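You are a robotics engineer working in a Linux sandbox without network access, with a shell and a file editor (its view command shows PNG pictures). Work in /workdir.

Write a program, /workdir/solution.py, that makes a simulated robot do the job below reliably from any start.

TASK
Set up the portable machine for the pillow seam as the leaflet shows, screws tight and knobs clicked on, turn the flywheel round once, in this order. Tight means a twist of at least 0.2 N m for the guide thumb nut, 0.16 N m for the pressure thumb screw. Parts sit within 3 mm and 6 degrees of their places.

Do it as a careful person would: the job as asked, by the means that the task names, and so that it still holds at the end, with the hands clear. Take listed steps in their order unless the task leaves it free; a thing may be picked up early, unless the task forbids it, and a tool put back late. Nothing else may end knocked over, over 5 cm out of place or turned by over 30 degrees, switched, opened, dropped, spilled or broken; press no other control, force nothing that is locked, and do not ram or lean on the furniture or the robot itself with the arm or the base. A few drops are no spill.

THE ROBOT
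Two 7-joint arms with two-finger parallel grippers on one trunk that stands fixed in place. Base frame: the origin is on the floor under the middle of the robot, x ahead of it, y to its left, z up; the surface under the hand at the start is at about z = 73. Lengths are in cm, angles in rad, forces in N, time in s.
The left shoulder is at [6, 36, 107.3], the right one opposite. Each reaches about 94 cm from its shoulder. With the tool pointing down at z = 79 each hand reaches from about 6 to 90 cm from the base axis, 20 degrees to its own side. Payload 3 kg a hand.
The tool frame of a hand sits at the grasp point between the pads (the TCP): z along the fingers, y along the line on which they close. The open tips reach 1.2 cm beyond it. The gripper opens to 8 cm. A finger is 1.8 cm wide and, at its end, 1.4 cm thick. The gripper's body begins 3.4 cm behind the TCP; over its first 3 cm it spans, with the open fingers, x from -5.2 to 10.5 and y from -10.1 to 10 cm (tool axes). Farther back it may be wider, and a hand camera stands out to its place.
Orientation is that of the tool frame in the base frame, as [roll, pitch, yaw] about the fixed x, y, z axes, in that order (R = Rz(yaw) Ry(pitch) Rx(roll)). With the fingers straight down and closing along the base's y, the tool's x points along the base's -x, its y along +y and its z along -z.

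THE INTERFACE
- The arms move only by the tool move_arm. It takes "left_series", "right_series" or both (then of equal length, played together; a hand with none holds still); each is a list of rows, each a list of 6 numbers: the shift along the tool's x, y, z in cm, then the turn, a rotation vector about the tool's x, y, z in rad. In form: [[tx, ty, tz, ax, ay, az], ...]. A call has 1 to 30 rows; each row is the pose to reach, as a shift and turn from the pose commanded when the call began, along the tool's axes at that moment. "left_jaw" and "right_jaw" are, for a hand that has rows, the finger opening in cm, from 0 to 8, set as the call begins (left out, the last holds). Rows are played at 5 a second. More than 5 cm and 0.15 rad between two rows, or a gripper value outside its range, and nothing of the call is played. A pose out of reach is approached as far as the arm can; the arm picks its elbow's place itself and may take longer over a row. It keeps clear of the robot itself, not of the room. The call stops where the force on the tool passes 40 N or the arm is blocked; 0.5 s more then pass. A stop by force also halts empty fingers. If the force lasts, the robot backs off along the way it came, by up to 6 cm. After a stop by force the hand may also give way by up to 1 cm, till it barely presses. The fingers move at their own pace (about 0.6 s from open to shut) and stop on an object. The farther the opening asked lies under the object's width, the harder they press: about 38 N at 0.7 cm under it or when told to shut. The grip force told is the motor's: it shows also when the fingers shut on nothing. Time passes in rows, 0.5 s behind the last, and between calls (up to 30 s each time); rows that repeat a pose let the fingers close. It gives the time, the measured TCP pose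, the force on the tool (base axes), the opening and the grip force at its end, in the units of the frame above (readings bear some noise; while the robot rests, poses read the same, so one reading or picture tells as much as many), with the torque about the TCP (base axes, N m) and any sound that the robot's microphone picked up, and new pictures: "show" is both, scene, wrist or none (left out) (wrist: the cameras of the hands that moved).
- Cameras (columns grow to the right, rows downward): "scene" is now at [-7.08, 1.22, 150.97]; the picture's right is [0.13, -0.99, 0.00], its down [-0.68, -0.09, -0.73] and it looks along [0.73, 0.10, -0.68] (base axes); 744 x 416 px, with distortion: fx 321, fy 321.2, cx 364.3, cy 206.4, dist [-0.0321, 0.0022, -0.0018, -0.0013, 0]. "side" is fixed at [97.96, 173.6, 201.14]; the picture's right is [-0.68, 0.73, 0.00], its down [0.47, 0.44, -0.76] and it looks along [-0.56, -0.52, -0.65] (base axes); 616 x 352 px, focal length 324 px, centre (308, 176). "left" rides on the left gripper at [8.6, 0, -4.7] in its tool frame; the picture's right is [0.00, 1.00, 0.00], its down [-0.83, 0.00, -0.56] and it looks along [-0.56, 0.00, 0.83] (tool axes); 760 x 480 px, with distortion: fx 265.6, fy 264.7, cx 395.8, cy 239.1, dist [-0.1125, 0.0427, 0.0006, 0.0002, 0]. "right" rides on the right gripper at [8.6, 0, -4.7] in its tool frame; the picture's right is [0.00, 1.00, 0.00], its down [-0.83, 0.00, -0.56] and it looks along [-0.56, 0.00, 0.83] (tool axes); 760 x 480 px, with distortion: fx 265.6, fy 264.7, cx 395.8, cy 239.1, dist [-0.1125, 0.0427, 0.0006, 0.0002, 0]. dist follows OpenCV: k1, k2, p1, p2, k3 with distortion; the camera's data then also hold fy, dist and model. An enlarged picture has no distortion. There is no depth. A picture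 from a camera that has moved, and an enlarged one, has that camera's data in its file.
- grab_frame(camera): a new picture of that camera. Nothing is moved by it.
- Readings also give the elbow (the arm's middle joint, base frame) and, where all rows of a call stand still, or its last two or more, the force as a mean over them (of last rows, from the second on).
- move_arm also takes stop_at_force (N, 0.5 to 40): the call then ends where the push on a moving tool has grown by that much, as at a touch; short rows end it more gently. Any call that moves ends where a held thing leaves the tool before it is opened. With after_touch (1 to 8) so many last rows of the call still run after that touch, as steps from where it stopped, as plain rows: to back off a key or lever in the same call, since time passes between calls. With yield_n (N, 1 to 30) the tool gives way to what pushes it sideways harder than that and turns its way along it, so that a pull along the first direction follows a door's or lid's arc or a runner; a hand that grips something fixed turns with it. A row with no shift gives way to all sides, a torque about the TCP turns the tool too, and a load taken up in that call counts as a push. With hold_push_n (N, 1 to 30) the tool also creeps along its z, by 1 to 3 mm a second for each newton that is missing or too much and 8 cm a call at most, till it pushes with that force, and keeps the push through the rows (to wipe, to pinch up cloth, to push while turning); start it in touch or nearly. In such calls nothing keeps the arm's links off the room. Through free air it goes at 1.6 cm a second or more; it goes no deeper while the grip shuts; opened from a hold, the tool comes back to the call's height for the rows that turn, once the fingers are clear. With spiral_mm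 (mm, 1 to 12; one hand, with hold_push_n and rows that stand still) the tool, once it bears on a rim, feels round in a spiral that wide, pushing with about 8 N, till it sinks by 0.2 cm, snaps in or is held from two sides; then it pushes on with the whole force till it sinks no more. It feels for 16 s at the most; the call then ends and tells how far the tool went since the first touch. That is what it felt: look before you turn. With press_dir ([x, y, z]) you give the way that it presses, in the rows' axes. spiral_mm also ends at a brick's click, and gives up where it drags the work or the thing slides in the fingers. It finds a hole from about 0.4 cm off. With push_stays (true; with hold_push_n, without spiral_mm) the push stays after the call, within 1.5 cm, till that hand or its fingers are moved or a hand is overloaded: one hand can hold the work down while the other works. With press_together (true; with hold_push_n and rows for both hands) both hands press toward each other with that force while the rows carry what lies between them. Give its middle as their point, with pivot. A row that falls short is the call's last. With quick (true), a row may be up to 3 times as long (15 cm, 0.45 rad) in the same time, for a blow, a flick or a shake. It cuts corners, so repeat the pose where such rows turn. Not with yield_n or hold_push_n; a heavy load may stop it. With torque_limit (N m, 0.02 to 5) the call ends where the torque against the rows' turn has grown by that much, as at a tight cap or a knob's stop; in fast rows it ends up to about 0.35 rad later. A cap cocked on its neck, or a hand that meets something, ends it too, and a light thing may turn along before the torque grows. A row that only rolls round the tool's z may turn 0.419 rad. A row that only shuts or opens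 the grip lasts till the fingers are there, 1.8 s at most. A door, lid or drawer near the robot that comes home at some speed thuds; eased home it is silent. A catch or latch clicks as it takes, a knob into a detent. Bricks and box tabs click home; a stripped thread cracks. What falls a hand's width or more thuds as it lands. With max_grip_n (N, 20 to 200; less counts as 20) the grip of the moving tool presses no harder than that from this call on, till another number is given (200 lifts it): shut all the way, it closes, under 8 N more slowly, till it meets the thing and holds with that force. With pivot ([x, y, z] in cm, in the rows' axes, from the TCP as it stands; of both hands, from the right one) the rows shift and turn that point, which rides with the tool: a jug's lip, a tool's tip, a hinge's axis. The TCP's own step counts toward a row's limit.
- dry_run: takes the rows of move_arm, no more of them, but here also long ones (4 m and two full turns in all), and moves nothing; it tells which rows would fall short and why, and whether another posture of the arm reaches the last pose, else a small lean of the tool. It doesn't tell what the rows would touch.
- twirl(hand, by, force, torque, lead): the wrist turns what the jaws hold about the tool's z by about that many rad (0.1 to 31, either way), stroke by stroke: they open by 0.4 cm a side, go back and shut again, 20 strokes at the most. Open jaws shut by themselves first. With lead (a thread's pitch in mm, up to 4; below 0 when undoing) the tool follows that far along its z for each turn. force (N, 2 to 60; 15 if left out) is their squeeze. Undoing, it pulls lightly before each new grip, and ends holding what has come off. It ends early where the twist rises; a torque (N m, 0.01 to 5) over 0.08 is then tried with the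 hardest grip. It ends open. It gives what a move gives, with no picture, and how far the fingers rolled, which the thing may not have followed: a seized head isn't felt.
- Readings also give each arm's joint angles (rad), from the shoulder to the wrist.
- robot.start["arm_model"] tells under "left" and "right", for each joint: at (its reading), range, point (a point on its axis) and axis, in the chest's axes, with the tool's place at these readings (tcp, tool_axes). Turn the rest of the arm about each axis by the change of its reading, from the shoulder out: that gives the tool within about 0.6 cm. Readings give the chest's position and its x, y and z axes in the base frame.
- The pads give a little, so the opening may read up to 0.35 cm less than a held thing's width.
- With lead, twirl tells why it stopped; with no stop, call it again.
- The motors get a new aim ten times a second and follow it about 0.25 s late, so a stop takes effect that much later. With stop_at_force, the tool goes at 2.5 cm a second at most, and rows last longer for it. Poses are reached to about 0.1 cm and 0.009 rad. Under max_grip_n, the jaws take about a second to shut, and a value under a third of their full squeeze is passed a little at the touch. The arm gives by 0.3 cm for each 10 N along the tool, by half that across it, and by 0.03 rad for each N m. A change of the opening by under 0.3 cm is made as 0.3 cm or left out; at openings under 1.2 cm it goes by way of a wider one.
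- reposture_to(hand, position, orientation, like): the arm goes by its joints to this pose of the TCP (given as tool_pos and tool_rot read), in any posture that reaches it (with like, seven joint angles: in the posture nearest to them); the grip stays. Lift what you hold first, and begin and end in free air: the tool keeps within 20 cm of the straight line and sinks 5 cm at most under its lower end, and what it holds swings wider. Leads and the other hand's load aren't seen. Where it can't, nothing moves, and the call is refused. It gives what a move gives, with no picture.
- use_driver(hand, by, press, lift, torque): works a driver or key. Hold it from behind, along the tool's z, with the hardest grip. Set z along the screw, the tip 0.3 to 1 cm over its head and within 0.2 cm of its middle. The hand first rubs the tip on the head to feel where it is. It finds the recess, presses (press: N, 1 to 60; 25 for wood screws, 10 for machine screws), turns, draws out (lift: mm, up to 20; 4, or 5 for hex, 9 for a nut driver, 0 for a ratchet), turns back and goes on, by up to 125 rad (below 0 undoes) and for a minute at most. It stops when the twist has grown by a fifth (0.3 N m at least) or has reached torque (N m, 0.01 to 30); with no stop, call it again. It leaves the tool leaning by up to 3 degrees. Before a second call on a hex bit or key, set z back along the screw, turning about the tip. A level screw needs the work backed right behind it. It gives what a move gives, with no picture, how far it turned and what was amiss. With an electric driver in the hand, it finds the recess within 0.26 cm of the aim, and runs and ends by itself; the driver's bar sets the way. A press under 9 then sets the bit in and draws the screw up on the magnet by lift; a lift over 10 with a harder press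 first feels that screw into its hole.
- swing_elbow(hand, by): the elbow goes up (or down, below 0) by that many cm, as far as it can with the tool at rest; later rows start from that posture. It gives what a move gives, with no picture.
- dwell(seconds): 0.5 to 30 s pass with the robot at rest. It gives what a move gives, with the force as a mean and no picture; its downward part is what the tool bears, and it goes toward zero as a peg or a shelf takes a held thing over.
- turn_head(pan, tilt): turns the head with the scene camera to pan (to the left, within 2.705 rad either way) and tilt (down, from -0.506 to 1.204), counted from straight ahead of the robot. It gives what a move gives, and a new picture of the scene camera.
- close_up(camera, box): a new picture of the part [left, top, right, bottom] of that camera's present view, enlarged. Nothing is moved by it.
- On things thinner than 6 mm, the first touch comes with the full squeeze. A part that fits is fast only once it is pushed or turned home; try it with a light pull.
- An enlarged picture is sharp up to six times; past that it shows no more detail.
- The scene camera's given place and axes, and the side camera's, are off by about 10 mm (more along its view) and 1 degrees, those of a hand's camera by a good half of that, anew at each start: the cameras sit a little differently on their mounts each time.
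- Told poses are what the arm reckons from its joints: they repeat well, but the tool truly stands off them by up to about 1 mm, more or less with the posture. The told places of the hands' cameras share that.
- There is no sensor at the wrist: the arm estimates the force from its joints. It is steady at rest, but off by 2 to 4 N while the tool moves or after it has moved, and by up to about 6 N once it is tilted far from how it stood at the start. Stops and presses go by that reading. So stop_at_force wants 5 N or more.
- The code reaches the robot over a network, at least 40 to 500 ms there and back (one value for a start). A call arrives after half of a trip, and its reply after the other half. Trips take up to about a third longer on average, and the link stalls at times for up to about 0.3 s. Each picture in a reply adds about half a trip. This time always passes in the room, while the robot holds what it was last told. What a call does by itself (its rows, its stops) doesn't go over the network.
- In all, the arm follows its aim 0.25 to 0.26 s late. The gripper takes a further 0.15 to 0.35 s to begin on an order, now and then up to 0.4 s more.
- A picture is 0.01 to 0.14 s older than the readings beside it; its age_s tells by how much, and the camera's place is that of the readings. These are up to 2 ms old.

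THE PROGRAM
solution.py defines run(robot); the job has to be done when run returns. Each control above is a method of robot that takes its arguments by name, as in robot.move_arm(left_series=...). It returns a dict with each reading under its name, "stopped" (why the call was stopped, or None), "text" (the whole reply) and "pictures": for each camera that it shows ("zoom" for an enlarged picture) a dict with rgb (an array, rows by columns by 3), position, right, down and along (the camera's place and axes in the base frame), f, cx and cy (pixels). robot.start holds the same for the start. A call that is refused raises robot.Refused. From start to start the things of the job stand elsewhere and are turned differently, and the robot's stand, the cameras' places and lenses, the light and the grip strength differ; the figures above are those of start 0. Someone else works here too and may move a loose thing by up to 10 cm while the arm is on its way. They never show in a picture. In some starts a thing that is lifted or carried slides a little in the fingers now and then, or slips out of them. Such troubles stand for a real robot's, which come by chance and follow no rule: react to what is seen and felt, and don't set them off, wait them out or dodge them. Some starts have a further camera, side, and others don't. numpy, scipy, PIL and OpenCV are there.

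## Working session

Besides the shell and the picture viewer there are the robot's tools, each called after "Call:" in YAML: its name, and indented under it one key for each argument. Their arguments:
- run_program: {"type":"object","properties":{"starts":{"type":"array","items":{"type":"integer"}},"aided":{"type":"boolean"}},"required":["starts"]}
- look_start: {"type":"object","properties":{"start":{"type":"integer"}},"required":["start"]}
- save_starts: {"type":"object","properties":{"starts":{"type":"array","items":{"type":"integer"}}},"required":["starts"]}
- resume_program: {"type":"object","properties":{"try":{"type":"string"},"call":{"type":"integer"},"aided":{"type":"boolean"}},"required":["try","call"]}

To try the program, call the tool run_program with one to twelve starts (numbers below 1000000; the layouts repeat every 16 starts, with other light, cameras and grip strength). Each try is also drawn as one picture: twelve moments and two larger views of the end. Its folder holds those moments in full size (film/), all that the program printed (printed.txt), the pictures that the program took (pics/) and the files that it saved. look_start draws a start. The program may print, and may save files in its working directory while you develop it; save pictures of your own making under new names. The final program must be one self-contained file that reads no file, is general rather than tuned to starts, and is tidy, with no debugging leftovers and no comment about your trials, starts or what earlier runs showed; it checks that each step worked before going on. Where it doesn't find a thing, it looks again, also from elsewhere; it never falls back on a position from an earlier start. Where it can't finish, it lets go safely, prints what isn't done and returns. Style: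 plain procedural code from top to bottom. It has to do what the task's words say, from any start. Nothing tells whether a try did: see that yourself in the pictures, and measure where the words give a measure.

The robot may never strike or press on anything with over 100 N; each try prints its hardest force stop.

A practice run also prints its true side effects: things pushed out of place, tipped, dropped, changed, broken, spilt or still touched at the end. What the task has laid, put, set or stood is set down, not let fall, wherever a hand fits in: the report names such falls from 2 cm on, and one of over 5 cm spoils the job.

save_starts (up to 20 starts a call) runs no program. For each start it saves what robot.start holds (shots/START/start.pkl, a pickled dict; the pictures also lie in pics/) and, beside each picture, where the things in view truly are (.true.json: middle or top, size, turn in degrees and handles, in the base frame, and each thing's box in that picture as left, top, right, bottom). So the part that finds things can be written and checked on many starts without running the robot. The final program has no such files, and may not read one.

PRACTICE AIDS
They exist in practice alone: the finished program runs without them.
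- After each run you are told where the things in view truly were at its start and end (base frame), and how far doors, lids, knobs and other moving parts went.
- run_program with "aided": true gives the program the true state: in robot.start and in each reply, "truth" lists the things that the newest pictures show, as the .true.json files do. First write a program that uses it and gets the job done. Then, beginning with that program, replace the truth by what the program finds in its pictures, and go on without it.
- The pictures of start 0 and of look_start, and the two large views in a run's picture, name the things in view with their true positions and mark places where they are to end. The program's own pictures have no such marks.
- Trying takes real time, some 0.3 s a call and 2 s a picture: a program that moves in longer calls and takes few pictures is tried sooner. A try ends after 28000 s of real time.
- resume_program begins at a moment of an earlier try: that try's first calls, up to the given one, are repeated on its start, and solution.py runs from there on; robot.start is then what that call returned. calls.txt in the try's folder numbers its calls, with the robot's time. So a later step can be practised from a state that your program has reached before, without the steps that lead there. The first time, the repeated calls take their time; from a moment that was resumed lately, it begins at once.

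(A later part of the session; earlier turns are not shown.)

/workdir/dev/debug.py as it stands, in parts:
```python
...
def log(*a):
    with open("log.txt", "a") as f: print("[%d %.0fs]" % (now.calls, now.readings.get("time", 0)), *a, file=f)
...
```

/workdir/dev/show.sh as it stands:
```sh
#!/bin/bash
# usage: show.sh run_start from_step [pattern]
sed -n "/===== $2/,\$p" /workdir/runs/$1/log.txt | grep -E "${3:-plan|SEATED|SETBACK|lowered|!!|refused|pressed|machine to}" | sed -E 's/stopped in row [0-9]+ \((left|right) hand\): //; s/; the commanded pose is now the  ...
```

Call:
run_program:
  starts: [96,97,99,100,105,109]
  aided: true

```text
start 96: the program ran to its end; ended at 1737 s after 855 calls; force stops 3, the hardest at 100 N; side effects: pm pin is still touched; picture: runs/029_start96/film.png
truly, at the start (base frame, cm): portable machine middle [62.8, 28.0, 84.2], turned 1.0 degrees; bobbin case middle [51.8, 43.0, 74.4], turned -90.0 degrees; wound bobbin middle [56.5, 50.5, 74.3], turned 9.0 degrees; throat plate middle [61.3, 43.5, 74.7], turned -90.0 degrees; bobbin cover middle [51.8, 54.7, 74.5], turned -90.0 degrees; half-inch edge guide middle [72.6, 44.0, 74.3], turned -90.0 degrees; bed extension middle [69.2, 54.0, 75.6], turned -90.0 degrees; spool felt middle [66.8, -13.5, 74.7], turned -90.0 degrees; top spool middle [53.0, -24.0, 75.9], turned 144.0 degrees; spare bobbin middle [55.4, -19.2, 74.3], turned -5.0 degrees; guide thumb nut middle [46.4, 42.5, 74.0], turned 92.0 degrees; pressure thumb screw middle [83.4, -21.5, 73.8], turned 113.0 degrees; tension knob middle [65.7, -2.1, 73.8], turned 170.0 degrees; width knob middle [75.5, -16.6, 74.5], turned -126.0 degrees; spool holder pin middle [63.4, -22.5,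 74.5], turned -148.0 degrees; spool cap middle [52.3, -14.9, 74.3], turned 59.0 degrees
truly, at the end (base frame, cm): portable machine middle [76.5, 16.2, 84.2], turned -90.0 degrees; bobbin case middle [73.2, 25.6, 77.5], turned -51.0 degrees; throat plate middle [74.9, 25.5, 78.4], turned -90.0 degrees; bobbin cover middle [73.3, 25.5, 79.0], turned -90.0 degrees; half-inch edge guide middle [73.8, 21.2, 78.8], turned -90.0 degrees; bed extension middle [76.5, 31.9, 76.3], turned -90.0 degrees; spool felt middle [67.1, -13.2, 74.7], turned -90.0 degrees; top spool middle [53.2, -24.0, 75.9], turned 144.0 degrees; spare bobbin middle [78.4, 1.5, 94.4], turned 59.0 degrees; guide thumb nut middle [71.6, 19.5, 79.9], turned -126.0 degrees; pressure thumb screw middle [78.4, 26.1, 94.4], turned 158.0 degrees; tension knob middle [78.4, 20.3, 94.3], turned 153.0 degrees; width knob middle [78.4, 14.3, 94.3], turned -66.0 degrees; spool holder pin middle [78.4, 7.9, 98.2], turned 136.0 degrees; spool cap middle [52.5, -14.8, 74.3], turned 59.0 degrees; flywheel middle [78.4, -3.0, 89.8], turned to 0.0 degrees (shut 0.0, open 360.0)
truly, parts that move: flywheel turns from 0 (shut) to 360 (open) degrees: 0 at the start, 0 to 0 on the way, 0 at the end
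survey: the right hand met something on its way
pin: the pin does not go home
pin: the pin does not go home
pin: there is no room to set the pin down
pin: there is no room to set the pin down
pin: there is no room to set the pin down
pin: there is no room to set the pin down
The hands are not clear: there is no room to set the pin down
Not done: pin, felt, spool, cap, flywheel.

start 97: the program ran to its end; ended at 391 s after 247 calls; force stops 0; side effects: none; picture: runs/029_start97/film.png
truly, at the start (base frame, cm): portable machine middle [70.9, -2.7, 84.2], turned 179.0 degrees; bobbin case middle [56.8, 23.0, 74.4], turned -90.0 degrees; wound bobbin middle [74.7, 27.8, 74.3], turned 35.0 degrees; throat plate middle [66.3, 23.5, 74.7], turned -90.0 degrees; bobbin cover middle [56.8, 34.7, 74.5], turned -90.0 degrees; half-inch edge guide middle [87.8, 19.9, 73.6], turned -162.0 degrees; bed extension middle [74.2, 34.0, 75.6], turned -90.0 degrees; spool felt middle [71.8, -33.5, 74.7], turned -90.0 degrees; top spool middle [74.4, -39.8, 75.9], turned 3.0 degrees; spare bobbin middle [75.4, -47.4, 73.6], turned 73.0 degrees; guide thumb nut middle [63.6, 33.2, 74.4], turned 37.0 degrees; pressure thumb screw middle [87.5, -36.3, 73.8], turned -93.0 degrees; tension knob middle [69.4, -23.5, 73.8], turned -76.0 degrees; width knob middle [85.6, -24.8, 73.8], turned -168.0 degrees; spool holder pin middle [68.5, -43.7, 74.7], turned -135.0 degrees; spool cap middle [57.3, -36.0, 74.3], turned -82.0 degrees
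truly, at the end (base frame, cm): portable machine middle [64.1, -2.2, 84.2], turned -110.0 degrees; bobbin case middle [64.2, 7.8, 77.5], turned -156.0 degrees; wound bobbin middle [74.7, 27.8, 74.3], turned 35.0 degrees; throat plate middle [66.3, 23.5, 74.7], turned -90.0 degrees; bobbin cover middle [56.8, 34.7, 74.5], turned -90.0 degrees; half-inch edge guide middle [87.8, 19.9, 73.6], turned -162.0 degrees; bed extension middle [74.2, 34.0, 75.6], turned -90.0 degrees; spool felt middle [71.8, -33.5, 74.7], turned -90.0 degrees; top spool middle [74.4, -39.8, 75.9], turned 3.0 degrees; spare bobbin middle [75.4, -47.4, 73.6], turned 73.0 degrees; guide thumb nut middle [63.6, 33.2, 74.4], turned 37.0 degrees; pressure thumb screw middle [87.5, -36.3, 73.8], turned -93.0 degrees; tension knob middle [69.4, -23.5, 73.8], turned -76.0 degrees; width knob middle [85.6, -24.8, 73.8], turned -168.0 degrees; spool holder pin middle [68.5, -43.7, 74.7], turned -135.0 degrees; spool cap middle [57.3, -36.0, 74.3], turned -82.0 degrees
bobbin: the bobbin is not where it was
bobbin: the bobbin is not where it was
bobbin: the bobbin is not where it was
bobbin: the bobbin is not where it was
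bobbin: the bobbin is not where it was
bobbin: the bobbin is not where it was
Not done: bobbin, plate, cover, guide, nut, extension, width knob, tension knob, screw, spare bobbin, pin, felt, spool, cap, flywheel.

start 99: the program ran to its end; ended at 325 s after 232 calls; force stops 9, the hardest at 69 N; side effects: none; picture: runs/029_start99/film.png
truly, at the start (base frame, cm): portable machine middle [64.1, 16.4, 84.2], turned 116.0 degrees; bobbin case middle [46.3, 40.8, 74.4], turned 94.0 degrees; wound bobbin middle [44.4, 50.0, 74.3], turned 50.0 degrees; throat plate middle [56.3, 43.5, 74.7], turned -90.0 degrees; bobbin cover middle [46.8, 54.7, 74.5], turned -90.0 degrees; half-inch edge guide middle [67.6, 44.0, 74.3], turned -90.0 degrees; bed extension middle [63.7, 52.7, 75.6], turned 94.0 degrees; spool felt middle [61.8, -13.5, 74.7], turned -90.0 degrees; top spool middle [57.4, -20.8, 75.9], turned -124.0 degrees; spare bobbin middle [62.2, -17.9, 74.3], turned 179.0 degrees; guide thumb nut middle [52.5, 53.5, 74.4], turned -90.0 degrees; pressure thumb screw middle [76.8, -14.7, 73.8], turned -150.0 degrees; tension knob middle [48.6, -15.8, 74.5], turned -132.0 degrees; width knob middle [67.2, -18.8, 74.5], turned 78.0 degrees; spool holder pin middle [61.8, -21.5, 77.1], turned -90.0 degrees; spool cap middle [54.5, -14.9, 74.3], turned -102.0 degrees
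truly, at the end (base frame, cm): portable machine middle [70.0, 14.9, 84.2], turned -90.0 degrees; bobbin case middle [46.3, 40.8, 74.4], turned 94.0 degrees; wound bobbin middle [44.4, 50.0, 74.3], turned 50.0 degrees; throat plate middle [56.3, 43.5, 74.7], turned -90.0 degrees; bobbin cover middle [46.8, 54.7, 74.5], turned -90.0 degrees; half-inch edge guide middle [67.6, 44.0, 74.3], turned -90.0 degrees; bed extension middle [63.7, 52.7, 75.6], turned 94.0 degrees; spool felt middle [61.8, -13.5, 74.7], turned -90.0 degrees; top spool middle [57.4, -20.8, 75.9], turned -124.0 degrees; spare bobbin middle [62.2, -17.9, 74.3], turned 179.0 degrees; guide thumb nut middle [52.5, 53.5, 74.4], turned -90.0 degrees; pressure thumb screw middle [76.8, -14.7, 73.8], turned -150.0 degrees; tension knob middle [48.6, -15.8, 74.5], turned -132.0 degrees; width knob middle [67.2, -18.8, 74.5], turned 78.0 degrees; spool holder pin middle [61.8, -21.5, 77.1], turned -90.0 degrees; spool cap middle [54.5, -14.9, 74.3], turned -102.0 degrees
survey: the right hand met something on its way
case: the right hand met something on its way
case: the right hand met something on its way
case: the right hand met something on its way
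case: the right hand met something on its way
case: the right hand met something on its way
case: the right hand met something on its way
The hands are not clear: the right hand met something on its way
Not done: case, bobbin, plate, cover, guide, nut, extension, width knob, tension knob, screw, spare bobbin, pin, felt, spool, cap, flywheel.

start 100: the program ran to its end; ended at 816 s after 458 calls; force stops 2, the hardest at 43 N; side effects: none; picture: runs/029_start100/film.png
truly, at the start (base frame, cm): portable machine middle [65.3, 13.9, 84.2], turned 44.0 degrees; bobbin case middle [51.8, 38.0, 74.4], turned -90.0 degrees; wound bobbin middle [52.8, 43.2, 74.3], turned 88.0 degrees; throat plate middle [61.3, 38.5, 74.7], turned -90.0 degrees; bobbin cover middle [51.8, 49.7, 74.5], turned -90.0 degrees; half-inch edge guide middle [72.6, 39.0, 74.3], turned -90.0 degrees; bed extension middle [69.2, 49.0, 75.6], turned -90.0 degrees; spool felt middle [66.8, -18.5, 74.7], turned -90.0 degrees; top spool middle [59.6, -24.2, 75.9], turned 138.0 degrees; spare bobbin middle [49.1, -27.1, 74.3], turned -165.0 degrees; guide thumb nut middle [57.2, 46.9, 74.4], turned 113.0 degrees; pressure thumb screw middle [80.9, -8.7, 73.8], turned -27.0 degrees; tension knob middle [53.2, -21.8, 74.5], turned -146.0 degrees; width knob middle [81.4, -26.4, 73.8], turned -113.0 degrees; spool holder pin middle [66.6, -22.9, 74.5], turned 117.0 degrees; spool cap middle [59.1, -16.4, 74.3], turned 105.0 degrees
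truly, at the end (base frame, cm): portable machine middle [70.3, 10.9, 84.2], turned -90.0 degrees; throat plate middle [68.6, 20.4, 78.4], turned -90.0 degrees; bobbin cover middle [66.9, 20.3, 79.0], turned -89.0 degrees; half-inch edge guide middle [57.9, 14.0, 73.5], turned -125.0 degrees; bed extension middle [69.2, 49.0, 75.6], turned -90.0 degrees; spool felt middle [66.8, -18.5, 74.7], turned -90.0 degrees; top spool middle [59.6, -24.2, 75.9], turned 138.0 degrees; spare bobbin middle [49.1, -27.1, 74.3], turned -165.0 degrees; guide thumb nut middle [57.2, 46.9, 74.4], turned 113.0 degrees; pressure thumb screw middle [64.4, -39.1, 73.8], turned -44.0 degrees; tension knob middle [53.2, -21.8, 74.5], turned -146.0 degrees; width knob middle [81.4, -26.4, 73.8], turned -113.0 degrees; spool holder pin middle [66.7, -22.8, 74.5], turned 72.0 degrees; spool cap middle [59.1, -16.4, 74.3], turned 105.0 degrees; flywheel middle [72.2, -8.3, 89.8], turned to 0.0 degrees (shut 0.0, open 360.0); bed parts tray middle [63.0, 43.5, 73.7], turned -90.0 degrees
truly, parts that move: flywheel turns from 0 (shut) to 360 (open) degrees: 0 at the start, 0 to 0 on the way, 0 at the end
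case: the right hand met something on its way
case: the right hand met something on its way
guide: the right hand met something on its way
guide: the right hand met something on its way
guide: no hand can bring the guide to its place
guide: no hand can bring the guide to its place
guide: no hand can bring the guide to its place
guide: no hand can bring the guide to its place
Not done: guide, nut, extension, width knob, tension knob, screw, spare bobbin, pin, felt, spool, cap, flywheel.

start 105: the program ran to its end; ended at 2103 s after 1005 calls; force stops 1, the hardest at 40 N; side effects: pm pin on the floor; picture: runs/029_start105/film.png
truly, at the start (base frame, cm): portable machine middle [77.0, 11.1, 84.2], turned 171.0 degrees; bobbin case middle [60.9, 32.8, 74.4], turned -89.0 degrees; wound bobbin middle [62.0, 39.1, 74.3], turned 85.0 degrees; throat plate middle [70.4, 33.6, 74.7], turned -89.0 degrees; bobbin cover middle [60.6, 44.5, 74.5], turned -89.0 degrees; half-inch edge guide middle [81.7, 34.3, 74.3], turned -89.0 degrees; bed extension middle [78.0, 44.3, 75.6], turned -89.0 degrees; spool felt middle [76.8, -23.5, 74.7], turned -90.0 degrees; top spool middle [69.2, -31.5, 75.9], turned -90.0 degrees; spare bobbin middle [61.8, -31.5, 74.3], turned -90.0 degrees; guide thumb nut middle [66.3, 43.5, 74.4], turned -89.0 degrees; pressure thumb screw middle [83.6, -26.4, 74.5], turned -165.0 degrees; tension knob middle [58.7, -13.1, 73.8], turned -95.0 degrees; width knob middle [90.7, -18.8, 73.8], turned -50.0 degrees; spool holder pin middle [74.9, -28.9, 74.5], turned 9.0 degrees; spool cap middle [75.5, -15.1, 73.6], turned -92.0 degrees
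truly, at the end (base frame, cm): portable machine middle [76.5, 9.5, 84.2], turned -90.0 degrees; bobbin case middle [73.3, 18.8, 77.5], turned -73.0 degrees; throat plate middle [75.1, 18.8, 78.4], turned -90.0 degrees; bobbin cover middle [73.4, 18.8, 79.0], turned -90.0 degrees; half-inch edge guide middle [73.9, 14.3, 78.8], turned -92.0 degrees; bed extension middle [76.7, 25.1, 76.3], turned -90.0 degrees; spool felt middle [76.8, -23.5, 74.7], turned -90.0 degrees; top spool middle [69.2, -31.5, 75.9], turned -90.0 degrees; spare bobbin middle [78.4, -5.3, 94.4], turned -136.0 degrees; guide thumb nut middle [71.7, 12.8, 79.9], turned -77.0 degrees; pressure thumb screw middle [78.5, 19.4, 94.4], turned -151.0 degrees; tension knob middle [78.5, 13.6, 94.3], turned -81.0 degrees; width knob middle [78.4, 7.6, 94.3], turned -125.0 degrees; spool holder pin middle [40.3, 13.2, 0.8], turned 109.0 degrees; spool cap middle [75.5, -15.1, 73.6], turned -92.0 degrees; flywheel middle [78.3, -9.7, 89.8], turned to 0.0 degrees (shut 0.0, open 360.0)
truly, parts that move: flywheel turns from 0 (shut) to 360 (open) degrees: 0 at the start, 0 to 0 on the way, 0 at the end
screw: the left hand met something on its way
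pin: the pin does not go home
pin: the right hand met something on its way
pin: no hand can bring the pin to its place
pin: no hand can bring the pin to its place
pin: no hand can bring the pin to its place
pin: no hand can bring the pin to its place
Not done: pin, felt, spool, cap, flywheel.

start 109: the program ran to its end; ended at 353 s after 155 calls; force stops 0; side effects: none; picture: runs/029_start109/film.png
truly, at the start (base frame, cm): portable machine middle [53.3, -4.9, 84.2], turned 128.0 degrees; bobbin case middle [41.9, 21.2, 74.4], turned -105.0 degrees; wound bobbin middle [46.8, 16.1, 73.6], turned -7.0 degrees; throat plate middle [51.3, 23.5, 74.7], turned -90.0 degrees; bobbin cover middle [48.6, 30.3, 74.5], turned -100.0 degrees; half-inch edge guide middle [65.3, 24.9, 74.3], turned -46.0 degrees; bed extension middle [59.2, 34.0, 75.6], turned -90.0 degrees; spool felt middle [56.8, -33.5, 74.7], turned -90.0 degrees; top spool middle [50.3, -44.2, 75.9], turned 86.0 degrees; spare bobbin middle [36.1, -40.0, 73.6], turned -92.0 degrees; guide thumb nut middle [42.1, 29.5, 74.4], turned 128.0 degrees; pressure thumb screw middle [71.5, -30.7, 73.8], turned -146.0 degrees; tension knob middle [41.8, -33.5, 74.5], turned -90.0 degrees; width knob middle [64.8, -31.6, 74.5], turned -10.0 degrees; spool holder pin middle [41.8, -41.8, 74.5], turned 104.0 degrees; spool cap middle [51.8, -34.8, 74.3], turned -13.0 degrees
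truly, at the end (base frame, cm): portable machine middle [53.3, -4.9, 84.2], turned 128.0 degrees; bobbin case middle [41.9, 21.2, 74.4], turned -105.0 degrees; wound bobbin middle [46.8, 16.1, 73.6], turned -7.0 degrees; throat plate middle [51.3, 23.5, 74.7], turned -90.0 degrees; bobbin cover middle [48.6, 30.3, 74.5], turned -100.0 degrees; half-inch edge guide middle [65.3, 24.9, 74.3], turned -46.0 degrees; bed extension middle [59.2, 34.0, 75.6], turned -90.0 degrees; spool felt middle [56.8, -33.5, 74.7], turned -90.0 degrees; top spool middle [50.3, -44.2, 75.9], turned 86.0 degrees; spare bobbin middle [36.1, -40.0, 73.6], turned -92.0 degrees; guide thumb nut middle [42.1, 29.5, 74.4], turned 128.0 degrees; pressure thumb screw middle [71.5, -30.7, 73.8], turned -146.0 degrees; tension knob middle [41.8, -33.5, 74.5], turned -90.0 degrees; width knob middle [64.8, -31.6, 74.5], turned -10.0 degrees; spool holder pin middle [41.8, -41.8, 74.5], turned 104.0 degrees; spool cap middle [51.8, -34.8, 74.3], turned -13.0 degrees
machine: no hand can bring the case to its place
machine: no hand can bring the case to its place
machine: no hand can bring the case to its place
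machine: no hand can bring the case to its place
machine: no hand can bring the case to its place
machine: no hand can bring the case to its place
Not done: machine, case, bobbin, plate, cover, guide, nut, extension, width knob, tension knob, screw, spare bobbin, pin, felt, spool, cap, flywheel.
```

```bash
cd /workdir; for s in 96 99 100 105; do echo "== $s"; grep -B2 -E "SETBACK.*met something" runs/029_start$s/log.txt | sed -E 's/  +/ /g' | cut -c1-250 | head -14; done; grep -n -i "force" runs/029_start96/calls.txt | grep -v stop_at | head -3 | cut -c1-200; sed -n 36,52p runs/029_start96/calls.txt | cut -c1-200
```

```text
== 96
[0 0s] ===== survey
[1 2s] SETBACK the right hand met something on its way
== 99
[0 0s] ===== survey
[1 2s] SETBACK the right hand met something on its way
--
[93 155s] !! move_arm None ['the right forearm leant on something, up to 31 N']
[93 155s] stopped row 2 (right hand): the arm was blocked (forearm [1.4, -1.0, 0.6] short by [ 4.67 85.44 1.66]
[93 155s] SETBACK the right hand met something on its way
--
[110 172s] reposture refused [ 0.24 -0.65 -0.45 2.63 -0.29 1.1 -0.01] [ 1.11 0.8 -0.03 1.03 -0.01 0.71 0.05]
[111 180s] stopped row 30 (left hand): the force on the tool passed [0.9, -0.2, 0.5] short by [-2.31 1.62 -0.61]
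[111 180s] SETBACK the right hand met something on its way
[112 183s] SETBACK the right hand met something on its way
--
[184 252s] reposture refused [ 0.09 -0.28 0.04 2.43 -0. 0.9 0.13] [ 1.11 0.81 -0.03 1.03 -0.01 0.71 0.05]
[185 261s] stopped row 27 (left hand): the force on the tool passed [1.1, -0.4, 0.9] short by [-4.49 4.1 -0.74]
== 100
[110 188s] reposture refused [-0.24 -0.61 -0.04 2.66 -0.03 1.09 -0.26] [ 1.13 0.85 -0.16 0.96 -0.04 0.77 0.29]
[111 196s] stopped row 30 (right hand): the force on the tool passed [0.0, -1.5, -0.1] short by [-1.01 1.45 -0.62]
[111 196s] SETBACK the right hand met something on its way
--
[143 246s] in hand 0.89 0.89 [-0.02 -0.03 1.86] ERR [ 0.02 0.15 -0.01] tilt 2/1
[144 250s] stopped row 12 (left hand): the force on the tool passed [0.5, -2.1, -0.1] short by [-1.12 0.53 5.33]
[144 250s] SETBACK the right hand met something on its way
--
[351 684s] gripped 4.33 4.45
[352 685s] stopped row 5 (right hand): the held thing left the tool; [-2.3, 1.0, 0.3] short by [ 0.04 -0.03 0.05]
[352 685s] SETBACK the right hand met something on its way
--
[386 742s] !! move_arm thud []
[386 742s] stopped row 11 (right hand): the held thing left the tool [-0.8, -1.9, 0.0] short by [-0.12 0.14 0.44]
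== 105
[667 1426s] !! move_arm thud []
[667 1426s] stopped row 10 (left hand): the held thing left the tool; [0.9, 2.5, 1.8] short by [0.01 0.01 3.39]
[667 1426s] SETBACK the left hand met something on its way
--
[824 1908s] !! move_arm thud []
[824 1908s] stopped row 9 (right hand): the held thing left the tool; [-1.1, 0.7, 0.7] short by [-0.1 0.02 -5.6 ]
[824 1908s] SETBACK the right hand met something on its way
36 24.8 s close_up
37 24.9 s close_up
38 27.8 s reposture_to
39 30.0 s reposture_to
40 31.1 s dwell
41 31.2 s grab_frame
42 31.3 s close_up
43 31.4 s close_up
44 31.6 s close_up
45 31.7 s close_up
46 34.2 s reposture_to
47 35.3 s dwell
48 35.4 s grab_frame
49 35.5 s close_up
50 35.6 s close_up
51 35.8 s close_up
52 35.9 s close_up
```

```bash
cd /workdir && for s in 96 99; do head -3 runs/029_start$s/calls.txt | cut -c1-250; done; sed -n 90,94p runs/029_start99/calls.txt | cut -c1-250; sed -n 110,113p runs/029_start99/calls.txt | cut -c1-250; W=200 dev/show.sh 029_start99 case "plan|refused" | head -4; sed -n 109,112p runs/029_start100/calls.txt | cut -c1-250;  W=200 dev/show.sh 029_start100 case "plan|refused" | head -7; grep -c refused runs/029_*/log.txt; ls runs/029_start99/film
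```

```text
1 2.4 s reposture_to
2 3.3 s reposture_to
3 5.1 s reposture_to
1 2.4 s reposture_to
2 3.6 s reposture_to
3 5.6 s reposture_to
90 148.3 s move_arm
91 148.7 s grab_frame
92 153.3 s reposture_to
93 155.4 s move_arm
94 157.2 s reposture_to
110 172.2 s reposture_to
111 179.6 s move_arm
112 183.0 s reposture_to
113 184.4 s reposture_to
[91 148s] plan case r(46,41) y60 t34 m5.6 r(67,24) y-0 t34 m3.6 True
[92 153s] reposture refused [-0.19 -0.59 -0.05 2.64 -0.03 1.07 -0.24] [1.11 0.81 -0.03 1.03 -0.01 0.71 0.05]
[109 168s] plan case r(46,41) y60 t34 m5.7 r(67,24) y-0 t34 m3.6 True
[110 172s] reposture refused [0.24 -0.65 -0.45 2.63 -0.29 1.1 -0.01] [1.11 0.8 -0.03 1.03 -0.01 0.71 0.05]
109 184.4 s grab_frame
110 188.3 s reposture_to
111 195.8 s move_arm
112 199.4 s reposture_to
[109 184s] plan case r(52,38) y45 t34 m6.5 r(67,20) y0 t34 m3.8 True
[110 188s] reposture refused [-0.24 -0.61 -0.04 2.66 -0.03 1.09 -0.26] [1.13 0.85 -0.16 0.96 -0.04 0.77 0.29]
[128 211s] plan case r(52,38) y45 t34 m6.4 r(67,20) y0 t34 m3.8 True
[129 217s] reposture refused [-0.23 -0.61 -0.05 2.66 -0.03 1.09 -0.26] [1.12 0.85 -0.16 0.96 -0.04 0.77 0.29]
[131 225s] reposture refused [0.83 0.88 0.35 0.94 -0.48 0.81 0.44] [1.12 0.85 -0.16 0.96 -0.04 0.77 0.29]
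[168 284s] plan case r(73,-21) y90 t34 m6.8 r(67,20) y0 t34 m3.8 True
[200 352s] plan bobbin l(53,43) y-15 t34 m6.7 l(67,20) y0 t34 m2.7 True
runs/029_start100/log.txt:4
runs/029_start105/log.txt:1
runs/029_start109/log.txt:0
runs/029_start96/log.txt:2
runs/029_start97/log.txt:0
runs/029_start99/log.txt:6
00_0s.png
01_19s.png
02_39s.png
03_56s.png
04_105s.png
05_125s.png
06_142s.png
07_172s.png
08_208s.png
09_245s.png
10_292s.png
11_325s.png
```

View /workdir/runs/029_start99/film.png

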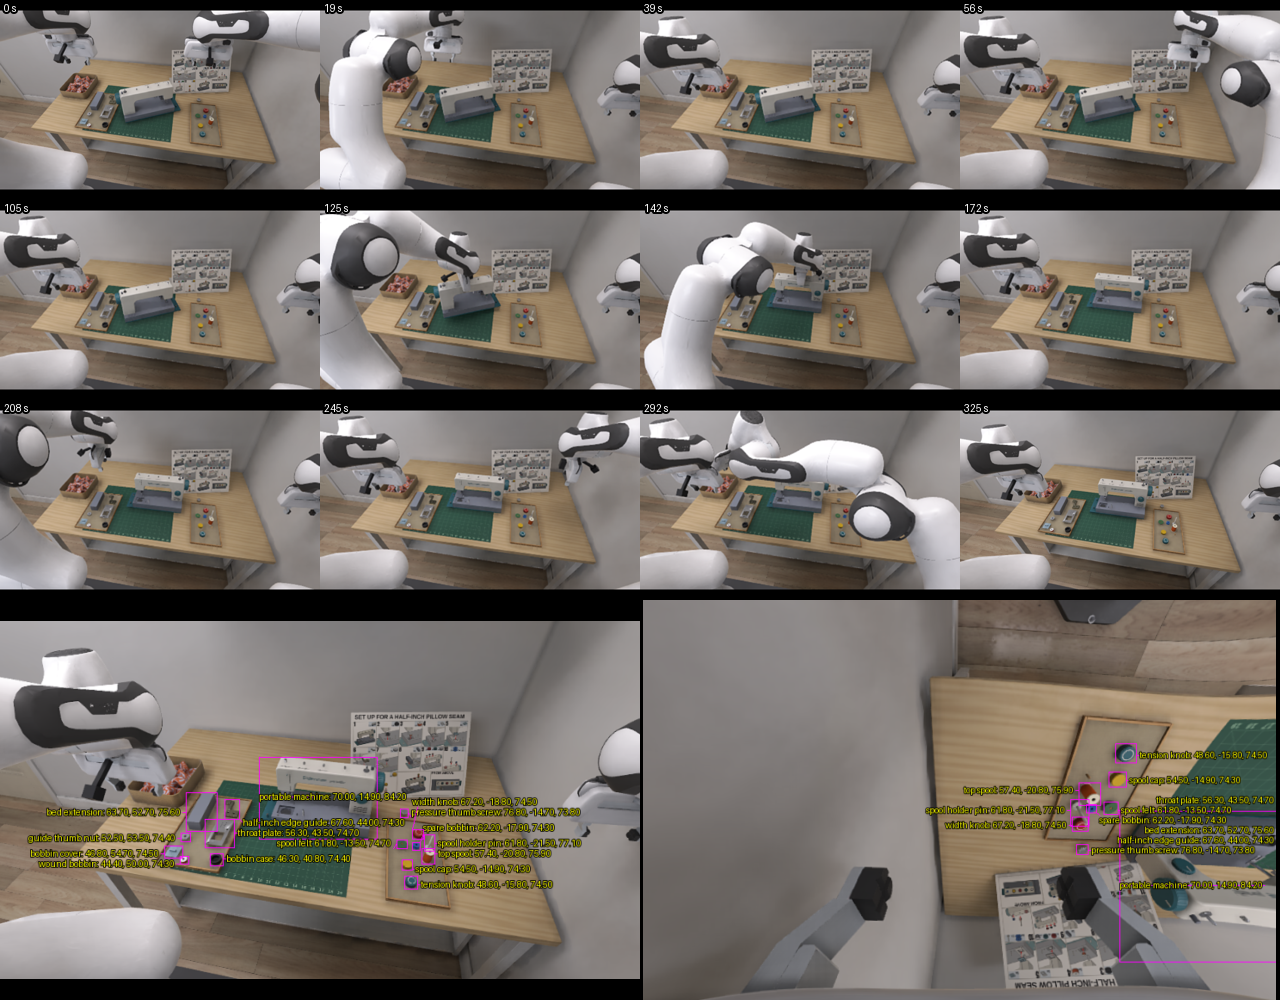

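```bash
cd /workdir && cat > dev/calls.sh <<'E'
#!/bin/bash
# usage: calls.sh run from to [regex]
awk -v a=$2 -v b=$3 '{n=substr($1,2)+0} n>=a && n<=b' /workdir/runs/$1/log.txt | grep -E "${4:-.}" | sed -E 's/stopped in row [0-9]+ \((left|right) hand\): //; s/; the commanded pose is now the measured one//; s/  +/ /g; s/\[ /[/g; s/ \]/]/g' | cut -c1-${W:-150}
E
chmod +x dev/calls.sh; dev/calls.sh 029_start100 343 404; echo; dev/calls.sh 029_start105 655 690 'plan|grip|in hand|stopped|found';  echo; dev/calls.sh 029_start105 770 850 'plan|grip|in hand|stopped|found|lowered|pressed|SETB'
```

```text
[343 666s] seen 0.72 [0.02 0.13 0.05] ERR [0.02 0.03 0.06] tilt 0/0
[345 671s] seen 0.65 [0.01 0.01 -0.02] ERR [0.03 0.05 0.04] tilt 0/0
[347 675s] seen 0.79 [-0. -0. 0.] ERR [0.02 0.05 0.04] tilt 0/0
[351 684s] gripped 4.33 4.45
[352 685s] stopped row 5 (right hand): the held thing left the tool; [-2.3, 1.0, 0.3] short by [0.04 -0.03 0.05]
[352 685s] SETBACK the right hand met something on its way
[371 706s] found guide 0.87 ERR [0.05 0.01 -0.02] tilt 0/0
[371 706s] plan guide r(51,16) y46 t22 m7.9 r(65,15) y0 t22 m4.3 True
[375 717s] seen 0.73 [-0.02 0.07 0.09] ERR [0.03 0.08 0.06] tilt 0/0
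[377 723s] seen 0.69 [0. 0.02 -0.02] ERR [0.04 0.1 0.04] tilt 0/0
[379 727s] seen 0.78 [-0.01 -0. 0.01] ERR [0.03 0.1 0.05] tilt 0/0
[383 736s] gripped 4.33 4.45
[385 738s] in hand 0.83 0.84 [0.01 0.02 -0.07] ERR [-0. 0.14 0.05] tilt 1/1
[386 742s] !! move_arm thud []
[386 742s] stopped row 11 (right hand): the held thing left the tool [-0.8, -1.9, 0.0] short by [-0.12 0.14 0.44]
[386 742s] SETBACK the right hand met something on its way
[404 762s] found guide 0.81 ERR [-0.1 -0.04 0.01] tilt 180/178
[404 762s] SETBACK no hand can bring the guide to its place

[664 1420s] gripped 2.47 2.56
[666 1422s] in hand 0.88 0.68 [0. 0.02 -0.15] ERR [-0.24 -0.06 0.03] tilt 0/0
[667 1426s] stopped row 10 (left hand): the held thing left the tool; [0.9, 2.5, 1.8] short by [0.01 0.01 3.39]
[685 1443s] found screw 0.87 ERR [-0.15 -0.08 0.04] tilt 0/0
[685 1443s] plan screw l(61,12) y-15 t-0 m8.3 l(78,19) y-16 t0 m8.3 True

[770 1768s] in hand 0.66 0.64 [0.01 0. -0.07] ERR [0.03 -0.18 0.08] tilt 1/1
[772 1770s] in hand 0.65 0.65 [0. 0. 0.13] ERR [0.07 -0.16 0.05] tilt 1/1
[774 1773s] in hand 0.64 0.55 [-0.02 0. -0.17] ERR [0.05 -0.24 0.06] tilt 0/1
[779 1781s] stopped row 4 (right hand): the force on the tool changed [-7.6, -2.5, -2.6] short by [0.12 0.04 -0.93]
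[779 1781s] lowered [-0.05 -0.13 0.77] [-7.6, -2.5, -2.6] ERR [-0.09 -0.34 -0.13] tilt 0/1
[780 1799s] pressed 8 [-0.07 -0.14 0.34] [7.0, 0.3, 6.7] [' [-0.04, -0.05, -0.24]', '1, the hardest at 40 N']
[782 1802s] stopped row 4 (right hand): the force on the tool changed [-4.0, 0.8, -1.6] short by [-0.01 0.01 -0.47]
[782 1802s] lowered [-0.06 -0.14 0.33] [-4.0, 0.8, -1.6] ERR [-0.08 -0.31 -0.08] tilt 2/2
[784 1803s] in hand 0.61 0.66 [-0.01 0.01 -0.27] ERR [0.08 -0.24 0.01] tilt 0/1
[789 1812s] stopped row 7 (right hand): the force on the tool changed [-10.6, -1.7, -2.9] short by [0.2 0.15 -0.83]
[789 1812s] lowered [-0.06 -0.11 0.68] [-10.6, -1.7, -2.9] ERR [-0.09 -0.34 -0.15] tilt 0/0
[790 1830s] pressed 8 [-0.04 -0.14 0.33] [1.9, -1.3, 4.1] [' [-0.02, -0.05, -0.24]', '1, the hardest at 40 N']
[791 1831s] stopped row 4 (right hand): the force on the tool changed [-4.3, 2.2, -1.1] short by [0.01 0.01 -0.46]
[791 1831s] lowered [-0.04 -0.15 0.32] [-4.3, 2.2, -1.1] ERR [-0.06 -0.29 -0.11] tilt 2/2
[793 1833s] in hand 0.61 0.67 [0.01 0. -0.28] ERR [0.08 -0.2 0.01] tilt 0/1
[798 1841s] stopped row 5 (right hand): the force on the tool changed [-2.1, -0.5, -2.0] short by [-0.09 0.17 -0.77]
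[798 1841s] lowered [-0.07 -0.11 0.62] [-2.1, -0.5, -2.0] ERR [-0.07 -0.34 -0.12] tilt 1/1
[799 1848s] stopped row 10 (right hand): it sank and bears again, or [-4.5, 1.9, -0.3] short by [-0. 0.02 0.17]
[799 1848s] pressed 8 [-0.06 -0.12 0.45] [-4.5, 1.9, -0.3] ): it sank and bears again [': [-0.01, -0.02, -0.1]', '1, the hardest at 40 N']
[800 1849s] stopped row 4 (right hand): the force on the tool changed [-4.4, 0.9, 0.2] short by [0. -0. -0.6]
[800 1849s] lowered [-0.06 -0.12 0.45] [-4.4, 0.9, 0.2] ERR [-0.09 -0.29 -0.09] tilt 1/0
[802 1851s] in hand 0.65 0.65 [-0.01 0. -0.06] ERR [0.06 -0.27 0.07] tilt 0/0
[807 1859s] stopped row 4 (right hand): the force on the tool changed [-4.2, -0.1, -3.2] short by [0.05 0.05 -0.91]
[807 1859s] lowered [-0.07 -0.11 0.76] [-4.2, -0.1, -3.2] ERR [-0.05 -0.37 -0.09] tilt 1/0
[808 1866s] stopped row 10 (right hand): it sank and bears again, or [-2.9, 2.1, -2.4] short by [0. -0.02 0.31]
[808 1866s] pressed 8 [-0.06 -0.09 0.45] [-2.9, 2.1, -2.4] ): it sank and bears again [' [-0.01, -0.01, -0.09]', '1, the hardest at 40 N']
[809 1868s] stopped row 4 (right hand): the force on the tool changed [-4.3, 1.3, -1.1] short by [-0. 0. -0.6]
[809 1868s] lowered [-0.06 -0.09 0.45] [-4.3, 1.3, -1.1] ERR [0.02 -0.36 -0.09] tilt 0/1
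[811 1869s] in hand 0.64 0.67 [-0.01 0.01 -0.14] ERR [0.09 -0.2 0.06] tilt 0/0
[816 1878s] stopped row 7 (right hand): the force on the tool changed [-4.7, -2.2, -3.3] short by [-0.01 0.19 -0.72]
[816 1878s] lowered [-0.06 -0.09 0.57] [-4.7, -2.2, -3.3] ERR [-0.06 -0.34 -0.08] tilt 0/0
[817 1889s] stopped row 10 (right hand): it sank and bears again, or [-6.1, -0.5, -0.8] short by [0.01 0.01 0.19]
[817 1889s] pressed 8 [-0.06 -0.09 0.39] [-6.1, -0.5, -0.8] ): it sank and bears again ['h: [-0.01, 0.0, -0.14]', '1, the hardest at 40 N']
[818 1891s] stopped row 4 (right hand): the force on the tool changed [-5.1, 1.4, -1.3] short by [0. -0. -0.53]
[818 1891s] lowered [-0.06 -0.09 0.38] [-5.1, 1.4, -1.3] ERR [0.01 -0.35 -0.16] tilt 0/1
[819 1892s] SETBACK the pin does not go home
[824 1908s] stopped row 9 (right hand): the held thing left the tool; [-1.1, 0.7, 0.7] short by [-0.1 0.02 -5.6]
[824 1908s] SETBACK the right hand met something on its way
[843 1932s] found pin 0.33 ERR [30.81 5.05 81.09] tilt 26/99
```

```bash
cd /workdir && W=130 dev/show.sh 029_start96 pin 'plan|pressed|SETB|passed|blocked|leant|refused' | head -24; grep -E "passed|blocked|leant|refused|swing off" runs/029_start{96,105}/log.txt | cut -c1-220; for s in 96 105; do grep stroke runs/029_start$s/log.txt | awk '{printf "%s ", $4}'; echo; done; grep -h SEATED runs/029_start{96,105,100}/log.txt | sed -E 's/  +/ /g; s/^.*SEATED//' | sort | cut -c1-120
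```

```text
[693 1451s] plan pin r(65,-24) y-30 t19 m4.9 r(78,8) y180 t-80 m3.5 True
[708 1480s] reposture refused [0.64 0.06 -0.41 2.07 -0.28 0.79 0.93] [1.23 0.82 -0.95 1.4 -1.41 0.26 -1.]
[721 1506s] pressed 8 [0.12 -0.13 0.64] [-7.8, -2.1, 4.3] ): it sank and bears again ['ch: [0.01, 0.0, -0.12]', ', the hardest at 
[731 1525s] pressed 8 [0.1 -0.1 0.65] [-2.2, -0.8, 1.2] ): it sank and bears again [' [-0.02, -0.02, -0.18]', ', the hardest at 10
[740 1540s] pressed 8 [-0.06 0.01 0.8] [-1.4, -0.5, 0.1] ): it sank and bears again ['h: [0.01, 0.02, -0.09]', ', the hardest at 1
[749 1554s] pressed 8 [-0.05 0.04 0.94] [-1.2, 3.1, 2.7] ): it sank and bears again ['uch: [0.0, 0.0, -0.09]', ', the hardest at 1
[758 1570s] pressed 8 [-0.01 0.01 0.95] [-1.3, 2.4, 3.3] ): it sank and bears again ['h: [-0.01, 0.0, -0.04]', ', the hardest at 1
[760 1572s] SETBACK the pin does not go home
[762 1576s] reposture refused [1.21 0.79 -0.89 1.41 -1.46 0.3 -0.99] [0.18 0.4 0.57 1.7 0.15 0.81 -0.96]
[787 1609s] plan pin l(58,11) y-93 t-49 m6.4 l(78,8) y-0 t50 m6.0 True
[814 1659s] pressed 8 [0.24 -0.06 0.49] [0.5, -2.9, 1.9] : it sank and bears again, ['uch: [0.2, 0.09, -0.4]', ', the hardest at 1
[823 1675s] pressed 8 [0.24 -0.06 0.5] [3.3, -1.6, -1.2] : it sank and bears again, ['ch: [0.01, 0.0, -0.11]', ', the hardest at 1
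[832 1694s] pressed 8 [0.13 0. 0.41] [0.5, -0.5, 1.0] : it sank and bears again, [': [0.14, -0.03, -0.41]', ', the hardest at 100 
[841 1710s] pressed 8 [0.12 -0.05 0.45] [-1.7, 0.4, 1.0] : it sank and bears again, [': [0.02, -0.01, -0.15]', ', the hardest at 1
[850 1727s] pressed 8 [0.23 -0.05 0.41] [-6.6, -0.5, 1.4] : it sank and bears again, [': [0.17, -0.02, -0.08]', ', the hardest at 
[852 1730s] SETBACK the pin does not go home
[852 1730s] SETBACK there is no room to set the pin down
[852 1730s] SETBACK there is no room to set the pin down
[852 1730s] SETBACK there is no room to set the pin down
[852 1730s] SETBACK there is no room to set the pin down
runs/029_start96/log.txt:[106 147s] swing off [0.264, 0.023, -0.099, 2.213, -0.279, 0.328, 0.403] [ 0.81  0.03 -0.64  2.21 -0.25  0.33  0.38] None
runs/029_start96/log.txt:[138 200s] swing off [0.646, 0.021, -0.48, 2.217, -0.267, 0.332, 0.4] [ 0.84  0.02 -0.67  2.22 -0.26  0.33  0.39] None
runs/029_start96/log.txt:[165 253s] swing off [0.068, -0.047, 0.241, 2.122, 0.012, 1.063, 1.082] [ 0.31 -0.04  0.    2.12 -0.    1.07  1.1 ] None
runs/029_start96/log.txt:[218 354s] swing off [0.576, 0.024, -0.414, 2.213, -0.251, 0.33, 0.375] [ 0.77  0.03 -0.61  2.22 -0.24  0.33  0.37] None
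runs/029_start96/log.txt:[250 410s] swing off [0.15, -0.023, 0.175, 2.096, 0.009, 1.068, -0.471] [ 0.34 -0.02 -0.01  2.1  -0.    1.07 -0.46] None
runs/029_start96/log.txt:[695 1459s] swing off [0.67, 0.07, -0.428, 2.063, -0.281, 0.791, 0.941] [ 0.87  0.08 -0.63  2.07 -0.25  0.78  0.92] None
runs/029_start96/log.txt:[708 1480s] reposture refused [ 0.64  0.06 -0.41  2.07 -0.28  0.79  0.93] [ 1.23  0.82 -0.95  1.4  -1.41  0.26 -1.  ]
runs/029_start96/log.txt:[762 1576s] reposture refused [ 1.21  0.79 -0.89  1.41 -1.46  0.3  -0.99] [ 0.18  0.4   0.57  1.7   0.15  0.81 -0.96]
runs/029_start105/log.txt:[152 266s] swing off [0.375, 0.024, -0.337, 2.218, -0.059, 0.358, 0.112] [ 0.12  0.02 -0.08  2.22 -0.09  0.36  0.13] None
runs/029_start105/log.txt:[184 331s] swing off [0.377, 0.016, -0.534, 2.056, 0.01, 1.072, -0.14] [-0.16  0.01  0.01  2.06 -0.    1.07 -0.13] None
runs/029_start105/log.txt:[257 490s] swing off [0.232, 0.014, 0.257, 2.176, 0.199, 0.592, -0.456] [ 0.06  0.02  0.43  2.18  0.2   0.59 -0.45] None
runs/029_start105/log.txt:[283 547s] stopped row 10 (left hand): the force on the tool passed  [1.7, -0.2, 1.8] short by [0.03 0.   2.09]
runs/029_start105/log.txt:[821 1897s] reposture refused [ 1.46  1.17 -1.41  1.73 -0.2  -0.17 -1.78] [ 0.32  0.44  0.31  1.5   0.2   1.28 -1.8 ]
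0.02 0.01 -0.01 -0.02 0.02 0.00 -0.02 0.01 -0.03 0.00 -0.02 -0.05 0.03 0.02 0.09 0.01 0.03 0.04 -0.01 -0.02 0.03 0.01 0.04 -0.01 0.03 0.00 0.03 0.02 0.02 -0.01 -0.02 -0.04 -0.02 -0.01 0.02 0.01 0.12 0.19 0.14 0.33 0.39 so so so 
0.01 0.03 -0.03 -0.01 -0.04 0.02 0.05 0.02 0.10 -0.05 -0.07 0.04 -0.07 -0.02 0.07 -0.10 0.06 0.06 0.11 0.01 -0.02 0.06 -0.02 0.08 0.00 -0.01 0.02 0.04 0.07 -0.02 0.00 0.13 0.02 -0.04 0.03 -0.03 0.04 0.07 -0.13 0.04 0.13 0.01 0.02 0.28 0.09 0.12 0.22 0.25 so so so 
 bobbin 0.48 [-0.05 -0.02 0.02 -0.61 0.21 -0. ] true [-0.05 -0.14 -0.08] yaw 198 tilt 0
 bobbin 0.60 [ 0.1 -0.03 0.02 -0.33 0.13 0. ] true [ 0.05 -0.04 -0.08] yaw 98 tilt 0
 bobbin 0.64 [ 0.07 -0.06 0.01 -0.26 0.12 0. ] true [ 0.05 -0.04 -0.08] yaw 129 tilt 0
 case 0.43 [ 0.02 0.02 -0.05 6.19 -0.38 0. ] true [-0.05 -0.04 -0.12] yaw -43 tilt 0
 case 0.46 [-0. -0.01 -0.04 5.43 -0.3 -0. ] true [-0.05 -0.04 -0.12] yaw 18 tilt 0
 case 0.61 [-0.02 0.09 -0.05 0.5 -0. -0. ] true [-0.05 -0.04 -0.12] yaw 39 tilt 0
 cover 0.80 [-0. -0.04 0.02 -0.05 0.07 0.4 ] true [-0.05 -0.14 -0.09] yaw 1 tilt 0
 cover 0.81 [ 0.03 -0.04 0.04 -0.2 -0.21 -0.02] true [ 0.05 0.06 -0.09] yaw 0 tilt 0
 cover 0.85 [-0.09 -0.08 0.04 -0.61 0.34 0.32] true [-0.15 -0.04 -0.09] yaw 0 tilt 0
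 extension 0.93 [-0.03 0.05 0.07 -0.12 -0.01 0.66] true [-0.1 -0.07 -0.09] yaw 1 tilt 0
 extension 0.96 [-0.05 0.01 0.01 0.13 0.04 0.25] true [-0.1 0. -0.09] yaw 0 tilt 0
 guide 0.71 [ 0.02 -0.06 0.02 0.11 0.29 -0.73] true [-0.05 -0.06 -0.11] yaw -1 tilt 0
 guide 0.75 [ 0.07 0.13 -0.04 0.02 0.13 -2.54] true [-0.05 -0.06 -0.11] yaw -3 tilt 0
 nut 0.66 [ 0.02 -0.04 0.08 0.63 -0.25 0. ] true [-0.03 -0.12 -0.6 ] yaw 14 tilt 0
 nut 0.67 [-0.02 -0.15 0.11 0.34 -0. 0. ] true [-0.02 -0.06 -0.6 ] yaw -36 tilt 0
 plate 0.87 [-0.06 -0.11 0.04 -0.09 0.08 0.15] true [-0.16 -0.15 -0.15] yaw 0 tilt 0
 plate 0.89 [-0. 0. 0.03 -0.03 -0.03 -0.07] true [-0.06 0.05 -0.15] yaw 0 tilt 0
 plate 0.92 [ 0.02 0.02 -0.02 0.01 0.04 0.21] true [-0.06 0.05 -0.15] yaw 0 tilt 0
 screw 0.66 [ 0.32 -0.02 0.16 0.04 -0.17 -0. ] true [ 0.05 0.1 -0.9 ] yaw -61 tilt 0
 screw 0.83 [ 0.42 0.01 0.16 -0.18 -0.37 0. ] true [-0.05 0. -0.9 ] yaw 248 tilt 0
 spare bobbin 0.86 [ 0.03 0.15 -0.18 1.6 -0.04 -0. ] true [ 0.22 -0.1 -0. ] yaw -45 tilt 0
 spare bobbin 0.86 [-0.07 0.19 -0.16 1.6 0.21 0. ] true [ 0.12 0. -0. ] yaw 149 tilt 0
 tension knob 0.88 [ 0.02 0.03 0.09 0.8 -0.15 0. ] true [-0.03 -0.07 -0. ] yaw 10 tilt 0
 tension knob 0.88 [0.05 0. 0.15 0.83 0.16 0. ] true [-0. 0. -0.] yaw 243 tilt 0
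 width knob 0.89 [ 0.01 0.03 0.07 0.83 -0.03 -0. ] true [-0.02 -0.07 -0. ] yaw -34 tilt 0
 width knob 0.93 [ 0.01 -0.03 0.16 0.76 0.2 0. ] true [ 0.01 0. -0. ] yaw 24 tilt 0
```

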